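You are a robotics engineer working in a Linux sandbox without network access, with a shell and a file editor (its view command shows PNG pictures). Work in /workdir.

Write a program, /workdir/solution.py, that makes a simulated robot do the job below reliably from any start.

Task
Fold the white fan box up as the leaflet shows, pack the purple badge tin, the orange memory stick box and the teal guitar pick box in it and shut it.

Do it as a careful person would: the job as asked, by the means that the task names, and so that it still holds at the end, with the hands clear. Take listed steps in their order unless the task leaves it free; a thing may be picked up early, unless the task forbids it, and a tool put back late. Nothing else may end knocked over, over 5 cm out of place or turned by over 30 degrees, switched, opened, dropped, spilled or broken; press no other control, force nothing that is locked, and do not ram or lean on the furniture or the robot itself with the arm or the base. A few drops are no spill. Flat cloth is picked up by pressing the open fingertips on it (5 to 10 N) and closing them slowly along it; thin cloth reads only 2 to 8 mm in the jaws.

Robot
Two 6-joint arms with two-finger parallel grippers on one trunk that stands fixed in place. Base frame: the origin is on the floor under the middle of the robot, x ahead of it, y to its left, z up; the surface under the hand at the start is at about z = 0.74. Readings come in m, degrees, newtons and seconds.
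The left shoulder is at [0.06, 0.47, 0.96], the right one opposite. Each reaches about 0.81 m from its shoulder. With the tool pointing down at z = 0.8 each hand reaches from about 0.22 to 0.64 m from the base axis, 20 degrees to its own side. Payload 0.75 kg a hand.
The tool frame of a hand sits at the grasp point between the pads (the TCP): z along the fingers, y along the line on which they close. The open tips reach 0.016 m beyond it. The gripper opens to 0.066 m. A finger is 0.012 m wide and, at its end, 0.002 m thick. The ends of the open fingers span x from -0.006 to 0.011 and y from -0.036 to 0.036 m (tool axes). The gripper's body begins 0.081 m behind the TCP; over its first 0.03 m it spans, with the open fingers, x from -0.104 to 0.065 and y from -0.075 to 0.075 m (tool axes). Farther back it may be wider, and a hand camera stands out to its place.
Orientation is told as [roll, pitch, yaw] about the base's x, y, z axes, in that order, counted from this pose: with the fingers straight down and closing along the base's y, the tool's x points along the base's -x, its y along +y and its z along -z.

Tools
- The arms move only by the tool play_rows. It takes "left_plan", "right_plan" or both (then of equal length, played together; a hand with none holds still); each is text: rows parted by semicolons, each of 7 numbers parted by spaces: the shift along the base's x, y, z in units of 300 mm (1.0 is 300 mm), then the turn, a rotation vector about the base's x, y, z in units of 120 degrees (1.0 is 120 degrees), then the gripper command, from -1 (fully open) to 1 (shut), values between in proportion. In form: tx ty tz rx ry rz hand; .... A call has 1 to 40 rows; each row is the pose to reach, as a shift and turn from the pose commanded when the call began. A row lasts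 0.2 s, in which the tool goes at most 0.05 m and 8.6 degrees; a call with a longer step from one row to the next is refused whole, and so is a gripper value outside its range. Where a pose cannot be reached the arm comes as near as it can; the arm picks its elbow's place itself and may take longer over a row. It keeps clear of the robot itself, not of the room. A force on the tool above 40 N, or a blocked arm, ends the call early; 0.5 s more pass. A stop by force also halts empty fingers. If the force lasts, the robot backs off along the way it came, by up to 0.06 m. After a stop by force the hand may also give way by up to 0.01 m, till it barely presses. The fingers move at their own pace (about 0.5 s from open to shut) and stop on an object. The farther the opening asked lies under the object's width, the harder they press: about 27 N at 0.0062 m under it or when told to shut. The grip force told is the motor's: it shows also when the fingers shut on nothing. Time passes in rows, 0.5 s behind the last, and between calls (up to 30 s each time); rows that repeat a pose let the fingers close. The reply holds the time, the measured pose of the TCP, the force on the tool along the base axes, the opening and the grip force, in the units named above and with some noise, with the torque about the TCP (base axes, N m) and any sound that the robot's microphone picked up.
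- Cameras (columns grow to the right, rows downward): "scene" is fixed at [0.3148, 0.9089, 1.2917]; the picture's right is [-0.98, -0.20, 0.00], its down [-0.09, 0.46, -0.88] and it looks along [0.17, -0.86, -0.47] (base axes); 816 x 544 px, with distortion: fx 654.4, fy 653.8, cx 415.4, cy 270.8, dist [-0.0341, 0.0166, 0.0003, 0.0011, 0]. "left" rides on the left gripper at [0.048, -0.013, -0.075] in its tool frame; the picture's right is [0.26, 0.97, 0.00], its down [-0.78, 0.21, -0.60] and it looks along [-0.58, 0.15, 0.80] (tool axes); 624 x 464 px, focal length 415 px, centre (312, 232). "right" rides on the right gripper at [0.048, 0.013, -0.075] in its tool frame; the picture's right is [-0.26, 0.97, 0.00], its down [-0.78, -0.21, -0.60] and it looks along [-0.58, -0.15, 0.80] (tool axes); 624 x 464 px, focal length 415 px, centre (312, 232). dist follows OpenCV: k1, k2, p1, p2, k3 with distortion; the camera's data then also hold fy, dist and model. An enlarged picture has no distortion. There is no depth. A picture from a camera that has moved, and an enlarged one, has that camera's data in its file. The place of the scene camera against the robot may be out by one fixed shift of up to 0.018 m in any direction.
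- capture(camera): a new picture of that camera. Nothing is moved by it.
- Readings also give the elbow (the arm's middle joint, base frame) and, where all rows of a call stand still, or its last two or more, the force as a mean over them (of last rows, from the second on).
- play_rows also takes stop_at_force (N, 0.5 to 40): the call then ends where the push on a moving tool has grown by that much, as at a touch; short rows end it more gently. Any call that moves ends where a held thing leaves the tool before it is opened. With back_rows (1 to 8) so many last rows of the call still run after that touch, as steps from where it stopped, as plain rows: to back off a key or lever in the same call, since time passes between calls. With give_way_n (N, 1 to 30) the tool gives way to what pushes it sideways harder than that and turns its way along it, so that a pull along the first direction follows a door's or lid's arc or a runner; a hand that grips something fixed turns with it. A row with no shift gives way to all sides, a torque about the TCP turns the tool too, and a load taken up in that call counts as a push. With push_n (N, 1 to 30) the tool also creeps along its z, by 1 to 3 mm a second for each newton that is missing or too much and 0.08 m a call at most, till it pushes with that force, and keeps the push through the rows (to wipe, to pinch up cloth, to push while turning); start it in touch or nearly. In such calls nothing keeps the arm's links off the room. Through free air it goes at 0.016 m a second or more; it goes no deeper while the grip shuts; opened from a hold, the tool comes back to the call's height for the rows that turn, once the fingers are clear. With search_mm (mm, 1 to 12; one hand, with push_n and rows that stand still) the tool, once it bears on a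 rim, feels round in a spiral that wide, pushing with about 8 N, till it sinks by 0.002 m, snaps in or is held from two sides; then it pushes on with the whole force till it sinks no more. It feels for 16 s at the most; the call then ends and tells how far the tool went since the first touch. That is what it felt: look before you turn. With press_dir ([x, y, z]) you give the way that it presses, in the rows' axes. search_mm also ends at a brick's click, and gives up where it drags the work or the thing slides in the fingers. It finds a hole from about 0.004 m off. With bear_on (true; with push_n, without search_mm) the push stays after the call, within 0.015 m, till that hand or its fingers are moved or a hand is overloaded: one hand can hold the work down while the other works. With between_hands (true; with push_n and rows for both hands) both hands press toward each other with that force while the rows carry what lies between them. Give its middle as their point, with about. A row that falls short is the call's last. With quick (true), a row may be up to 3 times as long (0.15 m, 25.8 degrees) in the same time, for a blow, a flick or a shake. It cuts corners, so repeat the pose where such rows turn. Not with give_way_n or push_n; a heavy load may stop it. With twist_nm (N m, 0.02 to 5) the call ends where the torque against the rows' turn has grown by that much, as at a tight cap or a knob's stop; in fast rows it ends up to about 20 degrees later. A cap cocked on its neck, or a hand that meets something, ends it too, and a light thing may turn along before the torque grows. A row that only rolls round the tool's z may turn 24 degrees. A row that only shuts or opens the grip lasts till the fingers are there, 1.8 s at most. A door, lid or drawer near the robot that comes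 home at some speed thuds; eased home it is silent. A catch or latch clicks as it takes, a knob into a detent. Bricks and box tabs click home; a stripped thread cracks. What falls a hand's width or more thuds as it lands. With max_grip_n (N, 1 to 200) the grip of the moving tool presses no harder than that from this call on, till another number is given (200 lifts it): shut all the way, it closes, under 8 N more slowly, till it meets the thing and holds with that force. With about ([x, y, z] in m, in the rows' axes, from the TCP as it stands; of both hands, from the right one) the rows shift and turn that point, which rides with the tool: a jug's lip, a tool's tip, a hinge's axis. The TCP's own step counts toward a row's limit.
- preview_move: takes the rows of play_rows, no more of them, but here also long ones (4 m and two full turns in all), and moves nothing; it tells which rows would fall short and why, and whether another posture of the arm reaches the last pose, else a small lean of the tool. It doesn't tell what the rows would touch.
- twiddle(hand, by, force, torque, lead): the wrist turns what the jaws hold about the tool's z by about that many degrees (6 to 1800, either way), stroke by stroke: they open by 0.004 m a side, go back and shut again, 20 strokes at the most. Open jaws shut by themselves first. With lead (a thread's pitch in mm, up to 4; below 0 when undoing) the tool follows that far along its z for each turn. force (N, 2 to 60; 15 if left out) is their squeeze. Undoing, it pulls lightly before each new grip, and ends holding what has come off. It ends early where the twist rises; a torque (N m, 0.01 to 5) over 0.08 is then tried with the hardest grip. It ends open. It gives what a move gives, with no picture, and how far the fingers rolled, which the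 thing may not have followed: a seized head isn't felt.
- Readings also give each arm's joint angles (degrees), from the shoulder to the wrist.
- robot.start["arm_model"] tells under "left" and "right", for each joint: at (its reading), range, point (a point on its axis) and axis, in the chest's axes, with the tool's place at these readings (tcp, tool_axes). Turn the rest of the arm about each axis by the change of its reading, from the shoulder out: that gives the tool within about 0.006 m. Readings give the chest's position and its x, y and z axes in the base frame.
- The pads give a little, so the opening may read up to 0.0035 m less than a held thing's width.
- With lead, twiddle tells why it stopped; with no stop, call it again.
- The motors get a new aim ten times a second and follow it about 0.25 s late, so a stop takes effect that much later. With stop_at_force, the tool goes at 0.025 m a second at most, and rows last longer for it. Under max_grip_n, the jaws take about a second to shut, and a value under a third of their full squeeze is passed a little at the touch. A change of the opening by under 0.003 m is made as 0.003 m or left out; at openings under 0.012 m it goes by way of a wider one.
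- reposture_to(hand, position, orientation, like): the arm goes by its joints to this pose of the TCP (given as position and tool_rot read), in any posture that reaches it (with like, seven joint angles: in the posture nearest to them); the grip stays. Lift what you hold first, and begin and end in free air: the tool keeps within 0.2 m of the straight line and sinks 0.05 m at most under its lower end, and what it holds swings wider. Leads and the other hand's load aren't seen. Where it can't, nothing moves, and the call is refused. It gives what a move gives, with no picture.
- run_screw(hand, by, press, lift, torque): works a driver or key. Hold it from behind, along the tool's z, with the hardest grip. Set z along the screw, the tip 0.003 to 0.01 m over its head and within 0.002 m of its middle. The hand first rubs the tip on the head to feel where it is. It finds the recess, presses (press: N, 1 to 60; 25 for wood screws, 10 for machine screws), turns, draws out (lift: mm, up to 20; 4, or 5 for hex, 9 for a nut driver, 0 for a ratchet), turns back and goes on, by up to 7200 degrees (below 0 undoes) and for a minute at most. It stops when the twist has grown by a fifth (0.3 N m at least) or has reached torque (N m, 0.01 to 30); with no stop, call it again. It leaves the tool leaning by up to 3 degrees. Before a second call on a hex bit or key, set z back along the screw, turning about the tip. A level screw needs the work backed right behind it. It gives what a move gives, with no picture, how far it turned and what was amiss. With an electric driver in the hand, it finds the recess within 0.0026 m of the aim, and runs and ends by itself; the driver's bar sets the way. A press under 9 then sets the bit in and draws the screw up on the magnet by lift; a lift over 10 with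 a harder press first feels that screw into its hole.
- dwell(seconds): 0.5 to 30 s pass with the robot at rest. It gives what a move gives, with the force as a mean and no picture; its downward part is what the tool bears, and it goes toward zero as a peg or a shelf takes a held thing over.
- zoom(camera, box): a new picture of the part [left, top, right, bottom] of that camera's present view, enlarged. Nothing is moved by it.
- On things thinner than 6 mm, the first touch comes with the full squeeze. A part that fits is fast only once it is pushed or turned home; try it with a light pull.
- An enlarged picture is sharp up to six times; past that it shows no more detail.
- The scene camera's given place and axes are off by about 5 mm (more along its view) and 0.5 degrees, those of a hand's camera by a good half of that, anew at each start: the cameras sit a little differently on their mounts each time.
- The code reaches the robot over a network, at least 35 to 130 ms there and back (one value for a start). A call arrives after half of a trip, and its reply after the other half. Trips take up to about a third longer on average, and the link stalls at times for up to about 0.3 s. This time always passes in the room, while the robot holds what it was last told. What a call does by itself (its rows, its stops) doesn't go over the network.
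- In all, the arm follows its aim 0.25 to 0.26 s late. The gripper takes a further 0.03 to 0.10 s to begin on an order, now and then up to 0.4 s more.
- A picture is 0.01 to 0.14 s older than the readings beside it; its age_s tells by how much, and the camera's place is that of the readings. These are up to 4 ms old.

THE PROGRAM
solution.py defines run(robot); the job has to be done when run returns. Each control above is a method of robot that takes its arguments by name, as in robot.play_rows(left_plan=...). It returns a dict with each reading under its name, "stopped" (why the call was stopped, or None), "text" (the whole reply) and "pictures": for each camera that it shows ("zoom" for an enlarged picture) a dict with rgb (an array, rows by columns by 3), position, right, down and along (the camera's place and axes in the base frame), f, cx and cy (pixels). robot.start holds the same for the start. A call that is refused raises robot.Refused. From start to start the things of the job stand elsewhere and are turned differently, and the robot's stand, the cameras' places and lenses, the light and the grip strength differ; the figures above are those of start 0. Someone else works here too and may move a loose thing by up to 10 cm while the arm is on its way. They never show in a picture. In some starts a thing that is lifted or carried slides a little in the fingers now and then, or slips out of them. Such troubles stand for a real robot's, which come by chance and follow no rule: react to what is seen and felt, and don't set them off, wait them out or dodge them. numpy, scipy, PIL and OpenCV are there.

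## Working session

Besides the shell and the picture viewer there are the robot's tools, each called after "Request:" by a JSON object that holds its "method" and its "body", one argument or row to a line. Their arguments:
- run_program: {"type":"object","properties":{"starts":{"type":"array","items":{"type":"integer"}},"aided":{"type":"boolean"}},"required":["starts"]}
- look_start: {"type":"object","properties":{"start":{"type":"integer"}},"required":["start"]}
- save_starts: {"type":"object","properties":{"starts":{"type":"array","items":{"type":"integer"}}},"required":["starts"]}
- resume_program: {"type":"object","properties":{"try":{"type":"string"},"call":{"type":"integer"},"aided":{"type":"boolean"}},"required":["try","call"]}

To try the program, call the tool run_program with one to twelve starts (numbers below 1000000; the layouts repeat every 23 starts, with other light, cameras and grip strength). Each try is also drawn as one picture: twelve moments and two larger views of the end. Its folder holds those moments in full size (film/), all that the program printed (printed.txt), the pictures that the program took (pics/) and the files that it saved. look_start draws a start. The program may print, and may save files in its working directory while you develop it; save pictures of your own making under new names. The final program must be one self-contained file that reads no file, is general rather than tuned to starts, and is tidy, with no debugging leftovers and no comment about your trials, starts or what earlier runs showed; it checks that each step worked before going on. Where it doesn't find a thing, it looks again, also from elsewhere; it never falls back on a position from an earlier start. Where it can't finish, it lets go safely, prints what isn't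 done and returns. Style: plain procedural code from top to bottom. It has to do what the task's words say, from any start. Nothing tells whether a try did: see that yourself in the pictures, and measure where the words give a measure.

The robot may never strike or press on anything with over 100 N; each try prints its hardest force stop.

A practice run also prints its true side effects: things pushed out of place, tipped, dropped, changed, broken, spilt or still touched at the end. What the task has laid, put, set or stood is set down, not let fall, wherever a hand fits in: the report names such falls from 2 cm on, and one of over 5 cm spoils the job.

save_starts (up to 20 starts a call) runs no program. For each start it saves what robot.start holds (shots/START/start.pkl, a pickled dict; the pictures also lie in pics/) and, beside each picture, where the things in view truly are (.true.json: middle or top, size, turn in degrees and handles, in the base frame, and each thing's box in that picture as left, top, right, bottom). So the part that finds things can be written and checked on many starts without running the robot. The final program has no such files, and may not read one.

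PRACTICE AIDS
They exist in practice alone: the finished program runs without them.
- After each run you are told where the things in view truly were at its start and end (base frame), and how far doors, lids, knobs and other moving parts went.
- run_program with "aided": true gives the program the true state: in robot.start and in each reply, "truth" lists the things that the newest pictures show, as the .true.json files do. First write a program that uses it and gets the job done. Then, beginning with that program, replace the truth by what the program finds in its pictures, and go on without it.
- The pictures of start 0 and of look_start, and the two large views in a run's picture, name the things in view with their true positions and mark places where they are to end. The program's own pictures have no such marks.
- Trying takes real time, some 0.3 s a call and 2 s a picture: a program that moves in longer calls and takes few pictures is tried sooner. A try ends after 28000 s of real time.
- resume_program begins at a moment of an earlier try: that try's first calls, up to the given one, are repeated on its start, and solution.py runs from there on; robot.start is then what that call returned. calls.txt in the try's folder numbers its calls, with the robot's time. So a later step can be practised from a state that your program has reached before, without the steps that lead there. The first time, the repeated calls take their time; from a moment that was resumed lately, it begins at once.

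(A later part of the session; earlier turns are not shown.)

Request:
{"method": "resume_program", "body": {
  "try": "runs/044_start19",
  "call": 284,
  "aided": true
}}

```text
start 19: the program ran to its end; ended at 483 s after 22 calls; force stops 0; side effects: fan box flap is still touched; picture: runs/050_start19/film.png
truly, at the start (base frame, m): white fan box middle [0.355, 0.093, 0.741], turned -80.0 degrees; purple badge tin middle [0.318, -0.175, 0.758], turned -101.0 degrees; white fan box inside top [0.357, 0.094, 0.743], turned -80.0 degrees; orange memory stick box middle [0.382, -0.223, 0.757], turned -120.0 degrees; teal guitar pick box middle [0.46, -0.239, 0.757], turned -104.0 degrees; white fan box front wall middle [0.265, 0.078, 0.741], turned to -0.0 degrees (shut 90.0, open 0.0); white fan box left side middle [0.337, 0.201, 0.741], turned to 0.0 degrees (shut 90.0, open 0.0); white fan box back wall middle [0.446, 0.109, 0.741], turned to -0.0 degrees (shut 90.0, open 0.0); white fan box wall top middle [0.239, 0.074, 0.741], turned to -0.0 degrees (shut 90.0, open 0.0); white fan box left front ear middle [0.244, 0.185, 0.741], turned to -0.0 degrees (shut 90.0, open 0.0); white fan box right side middle [0.373, -0.014, 0.741], turned to 0.0 degrees (shut 90.0, open 0.0); white fan box inner wall middle [0.214, 0.069, 0.741], turned to -0.0 degrees (shut 90.0, open 0.0); white fan box left back ear middle [0.427, 0.216, 0.741], turned to 0.0 degrees (shut 90.0, open 0.0); brown goods board middle [0.386, -0.214, 0.744], turned -113.0 degrees; white fan box right front ear middle [0.28, -0.03, 0.741], turned to -0.0 degrees (shut 90.0, open 0.0); white fan box right back ear middle [0.463, 0.001, 0.741], turned to 0.0 degrees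 (shut 90.0, open 0.0)
truly, at the end (base frame, m): white fan box middle [0.404, 0.388, 0.742], turned 172.0 degrees; purple badge tin middle [0.318, -0.175, 0.758], turned -101.0 degrees; white fan box inside top [0.404, 0.387, 0.743], turned 172.0 degrees; orange memory stick box middle [0.382, -0.223, 0.757], turned -120.0 degrees; teal guitar pick box middle [0.46, -0.239, 0.757], turned -104.0 degrees; white fan box lid flap middle [0.367, 0.131, 0.741], turned to -0.0 degrees (shut 90.0, open 0.0); white fan box inner wall middle [0.415, 0.466, 0.795], turned to 68.2 degrees (shut 90.0, open 0.0); white fan box wall top middle [0.418, 0.485, 0.78], turned to 29.2 degrees (shut 90.0, open 0.0); white fan box front wall middle [0.416, 0.471, 0.759], turned to 51.9 degrees (shut 90.0, open 0.0); white fan box lid middle [0.379, 0.212, 0.742], turned to -0.2 degrees (shut 90.0, open 0.0); white fan box left front ear middle [0.473, 0.448, 0.766], turned to 83.7 degrees (shut 90.0, open 0.0); white fan box right front ear middle [0.355, 0.464, 0.766], turned to 84.8 degrees (shut 90.0, open 0.0); white fan box right lid wing middle [0.281, 0.223, 0.742], turned to 0.1 degrees (shut 90.0, open 0.0); white fan box left side middle [0.492, 0.376, 0.764], turned to 85.4 degrees (shut 90.0, open 0.0); white fan box right side middle [0.317, 0.401, 0.764], turned to 86.8 degrees (shut 90.0, open 0.0); white fan box left lid wing middle [0.476, 0.195, 0.742], turned to 0.1 degrees (shut 90.0, open 0.0)
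truly, parts that move: white fan box front wall turns from 90 (shut) to 0 (open) degrees: -0 at the start, -0 to 91.1 on the way, 51.9 at the end; white fan box left side turns from 90 (shut) to 0 (open) degrees: 0 at the start, 0 to 87.7 on the way, 85.4 at the end; white fan box back wall turns from 90 (shut) to 0 (open) degrees: -0 at the start, -0 to -0 on the way, -0 at the end; white fan box wall top turns from 90 (shut) to 0 (open) degrees: -0 at the start, -0 to 59.6 on the way, 29.2 at the end; white fan box left front ear turns from 90 (shut) to 0 (open) degrees: -0 at the start, -0 to 94 on the way, 83.7 at the end; white fan box right side turns from 90 (shut) to 0 (open) degrees: 0 at the start, 0 to 87.7 on the way, 86.8 at the end; white fan box inner wall turns from 90 (shut) to 0 (open) degrees: -0 at the start, -0 to 122.4 on the way, 68.2 at the end; white fan box left back ear turns from 90 (shut) to 0 (open) degrees: 0 at the start, 0 to 83.2 on the way, 83.2 at the end
up t468 box 404 388 172 sL=82 sR=84 feL=90 feR=90 F=90 T=13 I=44 | tip [-1 -63 58] err [1 1 0] F [-7 -7 -3] gap 21/0N
press t469 box 404 388 172 feL=93 feR=93 F=91 T=24 I=68 | tip [-1 -58 54] err [1 1 -1] F [-2 -4 13] gap 22/4N
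press t471 box 404 388 172 feR=97 T=32 I=78 | tip [-1 -57 51] err [1 -1 1] F [1 -5 22] gap 19/6N
press t472 box 404 388 172 T=34 | tip [-2 -56 50] err [0 -0 7] F [3 -4 21] gap 19/5N
roll t474 box 404 388 172 sL=85 sR=85 feL=91 feR=91 beL=83 I=109 | tip [-8 -48 31] err [-5 -1 9] F [4 -3 27] gap 23/26N
shut t478 box 404 388 172 sL=88 sR=88 feL=90 feR=90 T=57 I=122 | tip [-5 -62 21] err [-2 1 1] F [-2 1 2] gap 8/28N
twist t479 box 404 388 172 T=60 I=120 | tip [-5 -62 19] err [-3 -2 -1] F [4 -3 11] gap 13/33N
open t482 box 404 388 172 sL=85 feL=84 feR=85 F=52 T=29 I=68 | tip [-1 -35 88] err [1 1 -2] F [1 0 -5] gap 60/0N
SAVED s1 call 305
now t482 box 404 388 172 
SAVED state call 306
```

```bash
cd /workdir && ls && wc -l src/*.py && cat src/a_arm.py
```

```text
dev
pics
runs
shots
solution.py
src
start0
  370 src/a_arm.py
  322 src/b_card.py
   36 src/c_cal.py
  268 src/d_fold.py
   68 src/z_dev.py
 1064 total
import re

import numpy as np
import cv2
from scipy.spatial.transform import Rotation

UP = np.array([0.0, 0.0, 1.0])
DOWN = np.diag([-1.0, 1.0, -1.0])
HANDS = ('left', 'right')
TABLE = 0.74
OPEN = 0.066
TIP = 0.016
JOINTS = [0, 1, 3, 4, 5, 6]
SOFTNESS = np.array([.9, .26, .25, 1.0, .9, 4.0])  # degrees that each joint gives under 1 N m
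STATE = {}
ARM = {h: {} for h in HANDS}


class Stuck(Exception):
    """A step could not be done."""


# ---------------------------------------------------------------- poses

def sin(deg):
    return np.sin(np.radians(deg))


def cos(deg):
    return np.cos(np.radians(deg))


def unit(v):
    return np.asarray(v, float) / np.linalg.norm(v)


def exp(w):
    return cv2.Rodrigues(np.asarray(w, float))[0]


def log(R):
    return Rotation.from_matrix(R).as_rotvec()


def rot(axis, deg):
    return exp(unit(axis) * np.radians(deg))


def pose(p=(0, 0, 0), R=np.eye(3)):
    T = np.eye(4)
    T[:3, :3], T[:3, 3] = R, p
    return T


def inv(T):
    return pose(-T[:3, :3].T @ T[:3, 3], T[:3, :3].T)


def apply(T, X):
    return np.asarray(X, float) @ T[:3, :3].T + T[:3, 3]


def turn_about(point, axis, deg):
    R = rot(axis, deg)
    return pose(np.asarray(point, float) - R @ point, R)


def between(A, B, t):
    return pose(A[:3, 3] + (B[:3, 3] - A[:3, 3]) * t, exp(log(B[:3, :3] @ A[:3, :3].T) * t) @ A[:3, :3])


def apart(A, B):
    """Distance and angle in degrees between two poses."""
    return np.linalg.norm(A[:3, 3] - B[:3, 3]), np.degrees(np.linalg.norm(log(A[:3, :3] @ B[:3, :3].T)))


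def axes(z, y):
    """Tool orientation with the fingers along z, closing along y."""
    z = unit(z)
    y = unit(np.asarray(y, float) - z * np.dot(y, z))
    return np.column_stack([np.cross(y, z), y, z])


# ---------------------------------------------------------------- arms

def chain(h, q):
    """Tool pose, Jacobian and joint places for joint angles q."""
    m = ARM[h]
    T, turns, points = m['chest'], [], []
    for axis, point, angle in zip(m['axis'], m['point'], q - m['at']):
        turns.append(T[:3, :3] @ axis)
        points.append(T[:3, :3] @ point + T[:3, 3])
        R = exp(axis * np.radians(angle))
        T = T @ pose(point - R @ point, R)
    T = T @ m['tool']
    turns, points = np.array(turns), np.array(points)
    return T, np.vstack([np.cross(turns, T[:3, 3] - points).T, turns.T]), points


def fk(h, q):
    return chain(h, q)[0]


def ik(h, T, q):
    """Joint angles near q for tool pose T, or None."""
    q = np.array(q, float)
    for _ in range(40):
        F, J, _ = chain(h, q)
        e = np.r_[T[:3, 3] - F[:3, 3], cv2.Rodrigues(T[:3, :3] @ F[:3, :3].T)[0].ravel()]
        if np.abs(e).max() < 2e-5:
            return q
        d = np.degrees(np.linalg.solve(J.T @ J + 1e-6 * np.eye(6), J.T @ e))
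        q += d * min(1, 25 / np.abs(d).max())
    return None


def joint_room(h, q):
    """Degrees left to the nearest joint limit or singular posture; below 0 if q is not usable."""
    if q is None:
        return -99.0
    low, high = ARM[h]['range'].T
    return min((q - low - 6).min(), (high - 6 - q).min(), q[2] - 22, 158 - q[2], abs(q[4]) - 8)


def postures(h, T):
    """The usable elbow-up joint angles for tool pose T."""
    found = []
    wrist = T[:3, 3] - .2 * T[:3, 2] - apply(ARM[h]['chest'], ARM[h]['point'][1])
    if not .12 < np.linalg.norm(wrist) < .59:
        return found
    waist = np.degrees(np.arctan2(wrist[1], wrist[0])) * ARM[h]['axis'][0][2]
    for roll in (-90, 90):
        q = ik(h, T, [waist, 25, 90, 0, 60, roll])
        if q is not None:
            break
    if q is not None:
        for flip in (q, q * [1, 1, 1, 1, -1, 1] + [0, 0, 0, 180, 0, 180]):
            flip = (flip + 180) % 360 - 180
            if joint_room(h, flip) > 0:
                found.append(flip)
    return found


def weight_torque(h, q):
    T, J, points = chain(h, q)
    masses = ((1, .8, (points[1] + points[2]) / 2), (2, .6, (points[2] + points[4]) / 2), (4, .9, points[4] + .08 * T[:3, 2]),
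              (5, .1, points[4] + .09 * T[:3, 2] - .07 * T[:3, 0]))
    return np.array([sum(np.cross(c - points[j], -9.81 * m * UP) @ J[3:, j] for k, m, c in masses if k >= j) for j in range(6)])


def servo_error(h, q):
    """Per joint, in degrees: how far it sags under the arm's weight, and how far friction makes it trail."""
    g = weight_torque(h, q)
    return g * [0, -.11, -.11, .3, -.15, -4], np.array([.18, .27 + .07 * abs(g[1]), .38, .18, .22, .15])


def read_pose(h):
    r = STATE['reply']
    return pose(r[h + '_position'], Rotation.from_euler('xyz', r[h + '_tool_rot'], degrees=True).as_matrix() @ DOWN)


def read_joints(h):
    q = np.array(STATE['reply'][h + '_joint angles'])[JOINTS]
    fine = ik(h, read_pose(h), q)
    return q if fine is None or np.abs(fine - q).max() > .5 else fine


def joints(h):
    return read_joints(h) + ARM[h]['offset']


def tool(h):
    return fk(h, joints(h))


def aim(h):
    return fk(h, ARM[h]['q'])


def force(h):
    return np.array(STATE['reply'].get(h + '_mean force', STATE['reply'][h + '_ft_force']))


def opening(h):
    return STATE['reply'][h + '_finger_gap']


def resting_command(h):
    """The command under which a free arm would hang where it is."""
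    q = read_joints(h)
    return fk(h, q + servo_error(h, q)[0])


def set_up(robot):
    start = robot.start
    STATE.update(robot=robot, reply=start)
    for h in HANDS:
        m = start['arm_model'][h]
        ARM[h].update({k: np.array(m[k], float)[JOINTS] for k in ('at', 'range', 'point', 'axis')})
        ARM[h].update(chest=pose(start['chest position'], np.array(start['chest axes']).T), offset=np.zeros(6), gap=OPEN,
                      tool=pose(m['tcp'], exp(log(np.array(m['tool_axes']).T))), push=np.zeros(3))
        ARM[h]['axis'] /= np.linalg.norm(ARM[h]['axis'], axis=1)[:, None]
        ARM[h]['q'] = read_joints(h)
        ARM[h]['sent'] = resting_command(h)


def send(plans, **options):
    """Play rows given as commanded poses and openings. False if the call ended early."""
    rows = {}
    for h, plan in plans.items():
        last = ARM[h]['sent']
        rows[h + '_plan'] = ';'.join(' '.join('%.6f' % x for x in np.r_[
            (T[:3, 3] - last[:3, 3]) / .3, np.degrees(log(T[:3, :3] @ last[:3, :3].T)) / 120,
            np.clip(1 - 2 * gap / OPEN, -1, 1)]) for T, gap in plan)
    reply = STATE['reply'] = STATE['robot'].play_rows(**rows, **options)
    ended = bool(reply['stopped']) or 'out of reach' in reply['text']
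    for h, plan in plans.items():
        ARM[h]['sent'], ARM[h]['gap'] = plan[-1]
    for h in HANDS if 'force' in (reply['stopped'] or '') else plans if ended else ():
        ARM[h].update(sent=resting_command(h), q=joints(h), push=np.zeros(3), lost=True)
    for l in reply['text'].split('\n'):  # DEV
        if not l.startswith(('stopped', 'left', 'right', 'chest', 'time', 'stops so')):  # DEV
            print('TEXT', l[:150])  # DEV
    if ended:  # DEV
        print('ENDED', str(reply['stopped'])[:STATE.get('verb', 70)])  # DEV
    return not ended


def play(plans, push=(0, 0, 0), carry_on=4, **options):
    """Take the hands through lists of (true joint angles, opening), making up for sag and friction. With push the
    commands lie so far beyond that the fingertips press with that force on what they touch. Card that springs off
    the fingers ends a call; it is taken up again, carry_on times at most."""
    count = max(len(p) for p in plans.values())
    commands = {}
    for h, plan in plans.items():
        before, way = (ARM[h]['q'], ARM[h].get('way', 0)) if ARM[h]['push'].any() else (joints(h), np.zeros(6))
        commands[h] = []
        for i, (q, gap) in enumerate(plan + plan[-1:] * (count - len(plan))):
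            if np.abs(q - before).max() > 1e-3:
                way = np.clip((q - before) / .06, -1, 1)
            sag, friction = servo_error(h, q)
            T, J, _ = chain(h, q)
            load = ARM[h]['push'] + (push - ARM[h]['push']) * min((i + 1) / min(count, 3), 1)
            give = SOFTNESS * (J.T @ np.r_[load, np.cross(T[:3, 2] * TIP, load)])
            commands[h].append((fk(h, q - ARM[h]['offset'] + sag + way * friction + give), gap))
            before = q
        ARM[h].update(q=before, way=way, push=np.array(push, float))
    goal = {h: {k: ARM[h][k] for k in ('q', 'push')} for h in plans}
    at = 0
    while at < count:
        rows, steps = {h: [] for h in plans}, []
        for i in range(at, count):
            last = {h: rows[h][-1][0] if rows[h] else ARM[h]['sent'] for h in plans}
            n = max(int(max(np.divide(apart(last[h], commands[h][i][0]), (.05, 8.6))) / .97) + 1 for h in plans)
            if len(steps) + n > 40:
                break
            steps += [i] * n
            for h in plans:
                rows[h] += [(between(last[h], commands[h][i][0], (k + 1) / n), commands[h][i][1]) for k in range(n)]
        if send(rows, **options):
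            at = steps[-1] + 1
        elif carry_on and 'held thing left' in (STATE['reply']['stopped'] or ''):
            row = re.search(r'row (\d+)', STATE['reply']['stopped'])
            at, carry_on = steps[min(max(int(row[1]) - 2, 0), len(steps) - 1)] if row else steps[-1], carry_on - 1
        else:
            return False
    for h in plans:
        ARM[h].update(goal[h])
    return True


def line(h, poses, gap=None, step=.03, turn=6.5, start=None):
    """A plan along straight lines through these tool poses."""
    q = ARM[h]['q'] if start is None else start
    A, plan = fk(h, q), []
    for B in poses:
        n = int(max(np.divide(apart(A, B), (step, turn))) + .999) or 1
        for i in range(n):
            q = ik(h, between(A, B, (i + 1) / n), q)
            if joint_room(h, q) < -4:
                raise Stuck('the %s arm does not reach' % h)
            plan.append((q, ARM[h]['gap'] if gap is None else gap))
        A = B
    return plan


def swing(h, goal, gap=None, start=None):
    """A plan straight through joint space."""
    q = ARM[h]['q'] if start is None else start
    way = [fk(h, q + (goal - q) * t) for t in np.linspace(0, 1, 9)]
    n = int(8 * max(max(np.divide(apart(A, B), (.04, 8))) for A, B in zip(way, way[1:]))) + 1
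    return [(q + (goal - q) * (i + 1) / n, ARM[h]['gap'] if gap is None else gap) for i in range(n)]


def move(h, poses, gap=None, step=.03, turn=6.5, **options):
    return play({h: line(h, poses, gap, step, turn)}, **options)


def grip(h, gap, **options):
    return send({h: [(ARM[h]['sent'], gap)]}, **options)


def settle(h, tolerance=.0007, tries=3):
    """Nudge the command until the hand is where it is meant to be."""
    for _ in range(tries):
        off = ARM[h]['q'] - joints(h)
        if np.linalg.norm(apply(aim(h), TIP * UP) - apply(tool(h), TIP * UP)) < tolerance and np.abs(off).max() < .6:
            return
        sag, friction = servo_error(h, ARM[h]['q'])
        rest = read_joints(h) + sag
        lead = ik(h, ARM[h]['sent'], rest) - rest
        way = np.sign(off) * (np.abs(off) > .04)
        lead = np.where(way == 0, lead, way * np.maximum(way * lead, .85 * friction) + off)
        send({h: [(fk(h, rest + lead), ARM[h]['gap'])]})


def resync(h):
    """Make the commanded pose known again by giving it outright, in free air."""
    T = resting_command(h)
    turn = Rotation.from_matrix(T[:3, :3] @ DOWN).as_euler('xyz', degrees=True)
    STATE['reply'] = STATE['robot'].reposture_to(hand=h, position=T[:3, 3].tolist(), orientation=turn.tolist(),
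                                                 like=STATE['reply'][h + '_joint angles'])
    ARM[h].update(sent=T, q=joints(h), lost=False)


def lifted(T, height):
    return pose(height * UP) @ T


def lowest(h, q):
    """Height of the hand's lowest part over the table."""
    return np.vstack(arm_bodies(h, q, ARM[h]['gap'])[:6])[:, 2].min() - TABLE


def room_along(h, q, poses):
    """The least joint room on the way through these poses, less something for wide swings of the wrist."""
    try:
        way = np.array([q] + [p for p, _ in line(h, poses, step=.04, turn=10, start=q)])
    except Stuck:
        return -99.0
    return min(min(joint_room(h, p) for p in way), 25) - max(np.abs(np.diff(way, axis=0)).max(initial=0) - 20, 0)


def choose(h, options):
    """Of several lists of poses, the one that the arm follows best: its index, first joint angles and room."""
    rated = [(room_along(h, q, poses[1:]), -np.abs(q - ARM[h]['q']).max(), i, q)
             for i, poses in enumerate(options) for q in postures(h, poses[0])]
    if not rated or max(r[0] for r in rated) < -3:
        raise Stuck('the %s arm does not reach' % h)
    room, _, i, q = max(rated, key=lambda r: r[0] + r[1] / 30)
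    return i, q, room


def travel(h, goal, gap=None, clear=.1):
    """Go to these joint angles over the top of the work."""
    for extra in (0, .04, .08, .12, .16, .2):
        ends = [ik(h, lifted(fk(h, q), max(clear + extra - lowest(h, q), 0)), q) for q in (ARM[h]['q'], goal)]
        if ends[0] is not None and ends[1] is not None and min(
                lowest(h, ends[0] + (ends[1] - ends[0]) * t) for t in np.linspace(0, 1, 12)) > clear - .015:
            break
    else:
        raise Stuck('the %s arm finds no way' % h)
    plan = line(h, [fk(h, ends[0])], step=.04) + swing(h, ends[1], gap, ends[0])
    if ARM[h].get('lost'):
        play({h: plan})
        resync(h)
        plan = []
    play({h: plan + line(h, [fk(h, goal)], gap, start=ends[1])})
```

```bash
cd /workdir && cat src/b_card.py src/c_cal.py
```

```text
# ---------------------------------------------------------------- the box as a model
# Box frame: origin on the table under the middle of the floor panel, u to the box's right,
# v towards the lid, z up. Outlines are those of the flat blank, in mm.
THICK = 0.003
DIM = {'side':131.7,'sv': 66.4, 'eu0': 89.5, 'eu1': 129.8, 'fe': 124.6, 'fc': 104.2, 'ec': 119.8, 'be': 118.1, 'bc': 98.0, 'wall': 86.9, 'top': 83.9, 'iw': 81.0, 'iv': 164.3, 'lid': 82.8, 'lv': 242.3, 'wu': 119.2, 'w0': 119.9, 'w1': 159.7, 'w2': 221.0, 'w3': 235.1, 'wa': 122.4, 'wb': 91.8, 'wc': 133.2, 'wd': 103.8, 't0': 77.4, 't1': 65.7, 'tv': 278.7}


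def make_panels(d):
    """name: (parent, hinge point, hinge axis, outline, indices of the outline's creased sides)"""
    def both(pts):
        return pts + [(-u, v) for u, v in pts[::-1]]
    panels = {
        'floor': (None, (0, 0), (1, 0), both([(86.5, -69), (86.5, 69)]), (0, 1, 2, 3)),
        'front': ('floor', (0, -69), (-1, 0), both([(d['wall'], -114), (d['wall'], -69)]), (1, 3)),
        'top': ('front', (0, -114), (-1, 0), both([(d['top'], -121), (d['top'], -114)]), (1, 3)),
        'inner': ('top', (0, -121), (-1, 0), both([(d['iw'], -d['iv']), (d['top'], -121)]), (1,)),
        'back': ('floor', (0, 69), (1, 0), both([(d['wall'], 69), (d['wall'], 114.2)]), (1, 3)),
        'lid': ('back', (0, 114.2), (1, 0), both([(d['lid'], 114.2), (d['lid'], d['lv'])]), (0, 1, 2, 3)),
        'tuck': ('lid', (0, d['lv']), (1, 0), both([(d['t0'], d['lv']), (d['t1'], d['tv'])]), (3,))}
    for name, s in (('L', -1), ('R', 1)):
        def flip(pts):
            return [(s * u, v) for u, v in pts]
        panels['side' + name] = ('floor', (s * 86.5, 0), (0, -s), flip(
            [(86.5, -d['sv']), (d['side'], -d['sv']), (d['side'], d['sv']), (86.5, d['sv'])]), (0, 2, 3))
        panels['front_ear' + name] = ('side' + name, (0, -65.8), (-1, 0), flip(
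            [(d['eu0'], -d['fe']), (d['ec'], -d['fe']), (d['eu1'], -d['fc']), (d['eu1'], -65.8), (d['eu0'], -65.8)]), (3,))
        panels['back_ear' + name] = ('side' + name, (0, 65.8), (1, 0), flip(
            [(d['eu0'], d['be']), (d['ec'], d['be']), (d['eu1'], d['bc']), (d['eu1'], 65.8), (d['eu0'], 65.8)]), (3,))
        panels['wing' + name] = ('lid', (s * 82.3, 0), (0, -s), flip(
            [(d['lid'], d['w0']), (d['wb'], d['wa']), (d['wd'], d['wc']), (d['wu'], d['w1']), (d['wu'], d['w2']),
             (d['lid'], d['w3'])]), (5,))
    return panels


PANELS = make_panels(DIM)


def panel_poses(angles):
    """Pose of every panel (flat coordinates to box frame) for these crease angles."""
    out = {}
    for name, (parent, point, axis, _, _) in PANELS.items():
        p = np.r_[np.array(point) / 1000, THICK / 2]
        R = rot(np.r_[axis, 0], angles.get(name, 0.0))
        out[name] = (out[parent] if parent else np.eye(4)) @ pose(p - R @ p, R)
    return out


def prism(outline):
    """Half-spaces (n, c) with n.x <= c of a panel: its cut sides, then its upper and lower face."""
    a = np.array(outline, float) / 1000
    e = np.roll(a, -1, 0) - a
    n = np.column_stack([e[:, 1], -e[:, 0]]) / np.linalg.norm(e, axis=1)[:, None]
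    n *= np.sign(((a - a.mean(0)) * n).sum(1))[:, None]
    return (np.vstack([np.column_stack([n, 0 * n[:, 0]]), UP, -UP]), np.r_[(n * a).sum(1), THICK, 0.0])


def cast(eye, rays, normals, offsets):
    """Where rays enter a convex body: distance (inf for a miss) and index of the face."""
    along = rays @ normals.T
    with np.errstate(divide='ignore', invalid='ignore'):
        t = (offsets - normals @ eye) / along
    enter = np.where(along < 0, t, -np.inf)
    near, far = enter.max(1), np.where(along > 0, t, np.inf).min(1)
    return np.where((near < far) & (near > 0), near, np.inf), enter.argmax(1)


def finger_points(gap, s):
    """Corners of one finger in the tool frame; s is the side it is on."""
    rings = ((.016, .0065, 0, .002), (-.034, .025, .004, .024), (-.049, .030, .006, .028), (-.085, .022, .007, .028))
    return np.array([(x * w + .0025 - .002 * s, s * (gap / 2 + y), z) for z, w, y0, y1 in rings for x in (-1, 1) for y in (y0, y1)])


def camera_pose(pic):
    return pose(pic['position'], exp(log(np.column_stack([pic['right'], pic['down'], pic['along']]))))


def project(pic, C, X):
    """Pixels and depths of points X for a camera at pose C."""
    q = (X - C[:3, 3]) @ C[:3, :3]
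    z = np.maximum(q[:, 2], 1e-4)
    return np.column_stack([q[:, 0] / z * pic['f'] + pic['cx'], q[:, 1] / z * pic['f'] + pic['cy']]), q[:, 2]


def pixel_rays(pic, C, px):
    return np.column_stack([(px[:, 0] - pic['cx']) / pic['f'], (px[:, 1] - pic['cy']) / pic['f'], np.ones(len(px))]) @ C[:3, :3].T


def edge_samples(spacing=.004):
    """Points along the panels' rims on both faces: panel, point, direction, side index, face height."""
    out = []
    for i, (_, _, _, outline, _) in enumerate(PANELS.values()):
        a = np.array(outline, float) / 1000
        for k in range(len(a)):
            e = a[(k + 1) % len(a)] - a[k]
            n = max(1, int(np.linalg.norm(e) / spacing))
            for t in (np.arange(n) + .5) / n:
                out += [np.r_[i, a[k] + e * t, z, e / np.linalg.norm(e), 0, k] for z in (0, THICK)]
    return np.array(out)


def what_is_seen(poses, eye, rays):
    """For each ray the depth, the panel hit (-1: none) and whether it is hit on a cut side."""
    depth, panel, cut = np.full(len(rays), np.inf), np.full(len(rays), -1), np.zeros(len(rays), bool)
    for i, (name, (_, _, _, outline, creases)) in enumerate(PANELS.items()):
        T = poses[name]
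        t, face = cast(T[:3, :3].T @ (eye - T[:3, 3]), rays @ T[:3, :3], *prism(outline))
        nearer = t < depth
        depth[nearer], panel[nearer] = t[nearer], i
        cut[nearer] = ((face < len(outline)) & ~np.isin(face, creases))[nearer]
    return depth, panel, cut


def visible_edges(pic, C, angles, samples):
    """The model's rim points that show as card against a cut edge (kind 0) or against the table (kind 1)."""
    poses = panel_poses(angles)
    T = np.array(list(poses.values()))[samples[:, 0].astype(int)]
    X = np.einsum('nij,nj->ni', T[:, :3, :3], samples[:, 1:4]) + T[:, :3, 3]
    px, z = project(pic, C, X)
    tangent = project(pic, C, X + 1e-4 * np.einsum('nij,nj->ni', T[:, :3, :3], samples[:, 4:7]))[0] - px
    normal = tangent[:, ::-1] * [1, -1] / (np.linalg.norm(tangent, axis=1)[:, None] + 1e-12)
    h, w = pic['rgb'].shape[:2]
    keep = (z > .02) & (px[:, 0] > 3) & (px[:, 0] < w - 4) & (px[:, 1] > 3) & (px[:, 1] < h - 4)
    samples, X, px, z, normal = samples[keep], X[keep], px[keep], z[keep], normal[keep]
    da, pa, ca = what_is_seen(poses, C[:3, 3], pixel_rays(pic, C, px + 1.3 * normal))
    db, pb, cb = what_is_seen(poses, C[:3, 3], pixel_rays(pic, C, px - 1.3 * normal))
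    white_a, white_b = (pa >= 0) & ~ca, (pb >= 0) & ~cb
    own = ((pa == samples[:, 0]) | (pb == samples[:, 0])) & (np.minimum(da, db) > z - .004)
    edge = what_is_seen(poses, C[:3, 3], pixel_rays(pic, C, px))[0] > z - .0012
    keep = own & edge & (white_a != white_b)
    normal[white_a] *= -1
    kind = np.where(ca | cb, 0, 1)
    return samples[keep], normal[keep], kind[keep]


def channels(pic):
    """Log brightness and greenness of a picture, kept with it."""
    if 'channels' not in pic:
        rgb = cv2.GaussianBlur(pic['rgb'].astype(np.float32), (0, 0), .7)
        pic['channels'] = np.log(rgb.mean(2) + 25), np.log(rgb[..., 1] + 12) - np.log(rgb[..., 0] + 12)
    return pic['channels']


def profiles(image, px, normal, reach):
    s = np.arange(-reach, reach + .01, .5)
    at = (px[:, None] + s[None, :, None] * normal[:, None]).astype(np.float32)
    return cv2.remap(image, at[..., 0], at[..., 1], cv2.INTER_LINEAR, borderMode=cv2.BORDER_REPLICATE), s


def edge_response(pic, px, normal, kind, reach):
    """How much each place along the normals looks like the expected edge (0 to about 1)."""
    light, green = channels(pic)
    l, s = profiles(light, px, normal, reach + 2)
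    g, _ = profiles(green, px, normal, reach + 2)
    hidden, _ = profiles(pic['hidden'], px, normal, reach + 2)
    dark, greener = l[:, :-8] - l[:, 8:], g[:, 8:] - g[:, :-8]
    fine = np.where(kind[:, None] == 0, l[:, 3:-5] - l[:, 5:-3], (g[:, 5:-3] - g[:, 3:-5]) * 2 + .5 * (l[:, 3:-5] - l[:, 5:-3]))
    strength = np.where(kind[:, None] == 0, dark / .7, np.maximum(greener / .2, (dark - .5) / .7))
    strength = np.clip(strength, 0, 1) * (hidden[:, 4:-4] < .01) * np.clip((pic['table_green'] - g[:, :-8]) / .1, 0, 1)
    return strength, fine, s[4:-4]


def find_edges(pic, px, normal, kind, reach):
    """Offset along each normal of the best edge nearby, and its strength."""
    strength, fine, s = edge_response(pic, px, normal, kind, reach)
    peak = np.zeros(fine.shape, bool)
    peak[:, 1:-1] = (fine[:, 1:-1] >= fine[:, :-2]) & (fine[:, 1:-1] > fine[:, 2:])
    score = strength * peak * np.exp(-.5 * (s / (.8 * reach)) ** 2) * np.sqrt(np.clip(fine / .3, 0, 1))
    k = np.clip(score.argmax(1), 1, len(s) - 2)
    i = np.arange(len(k))
    a, b, c = fine[i, k - 1], fine[i, k], fine[i, k + 1]
    return s[k] + .25 * np.clip((a - c) / np.minimum(a - 2 * b + c, -1e-6), -1, 1), strength[i, k] * (score[i, k] > .05)


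def model_points(samples, angles):
    T = np.array(list(panel_poses(angles).values()))[samples[:, 0].astype(int)]
    return np.einsum('nij,nj->ni', T[:, :3, :3], samples[:, 1:4]) + T[:, :3, 3]


# ---------------------------------------------------------------- fitting the model to pictures

BOX = {'pose': None, 'angles': {}}
SAMPLES = edge_samples()
SEEN = {'scene': np.zeros(6), 'left': np.zeros(6), 'right': np.zeros(6)}


def shifted(x):
    return pose(x[:3], exp(x[3:]))


def hide_body(mask, pic, C, points):
    """Mark the convex hull of these points, as far as it lies ahead of the camera."""
    local = apply(inv(C), points)
    ahead, behind = local[local[:, 2] > .01], local[local[:, 2] <= .01]
    if len(ahead) and len(behind):
        t = (ahead[:, None, 2] - .01) / (ahead[:, None, 2] - behind[None, :, 2])
        ahead = np.vstack([ahead, (ahead[:, None] + t[..., None] * (behind[None] - ahead[:, None])).reshape(-1, 3)])
    if len(ahead) > 2:
        cv2.fillConvexPoly(mask, cv2.convexHull(project(pic, np.eye(4), ahead)[0].astype(np.int32)), 1)


def corners(x, y, z):
    return np.array([(a, b, c) for a in x for b in y for c in z], float)


def arm_bodies(h, q, gap):
    """The arm as clouds of points whose hulls cover it: two fingers, then the rest."""
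    T, _, points = chain(h, q)
    hand = [finger_points(gap, -1), finger_points(gap, 1), corners((-.03, .03), (-.075, .075), (-.11, -.081)),
            corners((.03, .067), (-.027, .027), (-.105, -.07)), corners((-.106, 0), (-.025, .025), (-.15, -.1)),
            corners((-.035, .035), (-.03, .03), (-.22, -.1))]
    cube = corners(*[(-.03, .03)] * 3)
    return [apply(T, b) for b in hand] + [np.vstack([points[a] + cube, points[b] + cube]) for a, b in ((4, 2), (2, 0))]


def view_pose(view, offset=None, mount=None):
    """Where the camera of a picture truly was."""
    cam = view['camera']
    mount = SEEN[cam] if mount is None else mount
    if cam == 'scene':
        return camera_pose(view) @ shifted(mount)
    return fk(cam, view['q'] + (ARM[cam]['offset'] if offset is None else offset)) @ view['mount'] @ shifted(mount)


def as_view(pic, cam):
    """A picture with what is needed to place it, and with the robot's own parts marked."""
    view = dict(pic, camera=cam, table_green=.15)
    if cam != 'scene':
        view['q'] = read_joints(cam)
        view['mount'] = inv(fk(cam, view['q'])) @ camera_pose(pic)
    C, mask = view_pose(view), np.zeros(pic['rgb'].shape[:2], np.uint8)
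    for h in HANDS:
        for body in arm_bodies(h, joints(h), opening(h))[:2 if h == cam else None]:
            hide_body(mask, view, C, body)
    black = (cv2.GaussianBlur(pic['rgb'].max(2), (0, 0), 1) < 70).astype(np.uint8)
    black = cv2.morphologyEx(black, cv2.MORPH_OPEN, np.ones((17, 17), np.uint8)) & cv2.dilate(mask, np.ones((61, 61), np.uint8))
    view['hidden'] = cv2.dilate(mask | black, np.ones((13, 13), np.uint8)).astype(np.float32)
    VIEWS.append((view, dict(BOX['angles']), BOX['pose'], STATE['reply'].get('truth')))  # DEV
    return view


def look(cam):
    return as_view(STATE['robot'].capture(camera=cam)['pictures'][cam], cam)


def look_from_afar(centre, radius):
    """An enlarged picture of the scene camera around a point."""
    pic = STATE['robot'].start['pictures']['scene'] if 'scene' not in STATE else STATE['scene']
    (at,), (depth,) = project(pic, camera_pose(pic) @ shifted(SEEN['scene']), np.array([centre]))
    size = np.array(pic['rgb'].shape[1::-1])
    half = np.minimum(np.array([1, size[1] / size[0]]) * max(radius / depth * pic['f'], size[0] / 12), size / 2)
    at = np.clip(at, half, size - half)
    box = [int(x) for x in np.r_[at - half, at + half]]
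    return as_view(STATE['robot'].zoom(camera='scene', box=box)['pictures']['zoom'], 'scene')


def fit(views, spread, reaches):
    """Fit the box to the edges in these pictures. spread names what may change, and by about how much:
    'box' (6 numbers), creases (degrees), a camera's mount or an arm's joint offsets. Returns the share of
    each panel's expected edge points that was found, and how many were expected."""
    blocks, sigma = {}, []
    slack = [.0007] * 3 + [.0025] * 3
    for key, s in list(spread.items()) + [(i, slack) for i in range(len(views))]:
        s = np.atleast_1d(s)
        blocks[key] = np.arange(len(sigma), len(sigma) + len(s))
        sigma += list(s)
    sigma = np.array(sigma, float)
    x = np.zeros(len(sigma))

    def part(x, key, size=6):
        return x[blocks[key]] if key in blocks else np.zeros(size)

    def angles_of(x):
        return {name: BOX['angles'].get(name, 0.0) + part(x, name, 1)[0] for name in PANELS}

    def eye(x, i):
        cam = views[i]['camera']
        offset = None if cam == 'scene' else ARM[cam]['offset'] + part(x, cam + ' joints')
        C = view_pose(views[i], offset, SEEN[cam] + part(x, cam))
        return inv(BOX['pose'] @ shifted(part(x, 'box'))) @ C @ shifted(part(x, i))

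    creases = [k for k in blocks if k in PANELS]
    for reach in reaches:
        H, g = np.eye(len(x)), -x / sigma
        found, wanted = np.zeros(len(PANELS)), np.zeros(len(PANELS))
        angles = angles_of(x)
        for i, view in enumerate(views):
            C = eye(x, i)
            samples, normal, kind = visible_edges(view, C, angles, SAMPLES)
            X = model_points(samples, angles)
            px, depth = project(view, C, X)
            free = view['hidden'][px[:, 1].astype(int), px[:, 0].astype(int)] == 0
            if free.sum() < 3:
                continue
            samples, normal, kind, X, px, depth = (a[free] for a in (samples, normal, kind, X, px, depth))
            per_mm = view['f'] / depth / 1000
            search = np.clip(reach * np.median(per_mm), 2.5, 70)
            d, strength = find_edges(view, px, normal, kind, np.round(search))
            np.add.at(wanted, samples[:, 0].astype(int), 1)
            np.add.at(found, samples[:, 0].astype(int), (strength > .4) & (np.abs(d) < np.maximum(1.5, per_mm)))
            J = np.zeros((len(d), len(x)))
            for key in [k for k in ('box', view['camera'], view['camera'] + ' joints', i) if k in blocks] + creases:
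                for j in blocks[key]:
                    y = x.copy()
                    y[j] += sigma[j] * 1e-3
                    moved = project(view, C, model_points(samples, angles_of(y))) if key in PANELS else project(view, eye(y, i), X)
                    J[:, j] = ((moved[0] - px) * normal).sum(1) * 1e3
            weight = (strength > .4) / (1 + (4 * d / search) ** 2) / (search / 2) ** 2
            H += J.T @ (J * weight[:, None])
            g += J.T @ (weight * d)
        x += sigma * np.linalg.solve(H, g)
    BOX['angles'] = angles_of(x)
    BOX['pose'] = BOX['pose'] @ shifted(part(x, 'box'))
    for cam in SEEN:
        SEEN[cam] = SEEN[cam] + part(x, cam)
    for h in HANDS:
        ARM[h]['offset'] = ARM[h]['offset'] + part(x, h + ' joints')
        ARM[h]['q'] = ARM[h]['q'] + part(x, h + ' joints')
    doubt = sigma * np.sqrt(np.diag(np.linalg.inv(H)))
    return dict(share=found.sum() / max(wanted.sum(), 1), found=dict(zip(PANELS, found)), wanted=dict(zip(PANELS, wanted)),
                doubt={key: doubt[j] for key, j in blocks.items()})


ON_TABLE = np.array([1, 1, .01, .002, .002, 6])
JOINT_DOUBT = [.8, .8, .8, 2.5, 1.5, 2.0]
MOUNT_DOUBT = [.003] * 3 + [.005] * 3


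def viewing_posture(h, target, distance, tilt, heading, spin):
    """Joint angles with which the hand's camera looks at a point from this far, tilted towards a heading."""
    R = rot([-sin(heading), cos(heading), 0], -tilt) @ rot(UP, spin) @ DOWN
    ray = unit([-.45, .1 if h == 'left' else -.1, .9])
    T = pose(target - R @ (np.array([.048, 0, -.075]) + ray * distance), R)
    found = [q for q in postures(h, T) if q[4] > 0 and abs(q[3]) < 80]
    return found[0] if found and T[2, 3] > TABLE + .09 else None


def calibrate(h, count=8):
    """Look at the flat blank from several postures and work out the arm's joint offsets and its camera's place."""
    rng = np.random.default_rng(1)
    options = []
    for _ in range(400):
        target = apply(BOX['pose'], [rng.uniform(-.06, .06), rng.uniform(-.08, .12), 0])
        q = viewing_posture(h, target, rng.uniform(.2, .36), rng.uniform(0, 45), rng.uniform(0, 360), rng.uniform(-150, 150))
        if q is not None and unit(target - apply(fk(h, q), [.048, 0, -.075]))[2] < -.6 and joint_room(h, q) > 6:
            options.append(q)
    chosen = [min(options, key=lambda q: np.abs(q - ARM[h]['q']).sum())]
    while len(chosen) < count:
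        chosen.append(max(options, key=lambda q: min(np.linalg.norm((q - c) * [2, 1, 1, 1.5, 1.5, .7]) for c in chosen)))
    views, first = [], (ARM[h]['offset'], SEEN[h])
    while chosen:
        q = chosen.pop(int(np.argmin([np.abs(c - ARM[h]['q']).max() for c in chosen])))
        play({h: swing(h, q)})
        views.append(look(h))
    r = fit(views, {'box': ON_TABLE * .004, h + ' joints': JOINT_DOUBT, h: MOUNT_DOUBT}, (25, 18, 12, 8, 5, 3, 2, 1.5, 1, 1))
    print(h, r['share'], ARM[h]['offset'], r['doubt'][h + ' joints'], SEEN[h] * 1000, r['doubt'][h] * 1000)  # DEV
    return views
```

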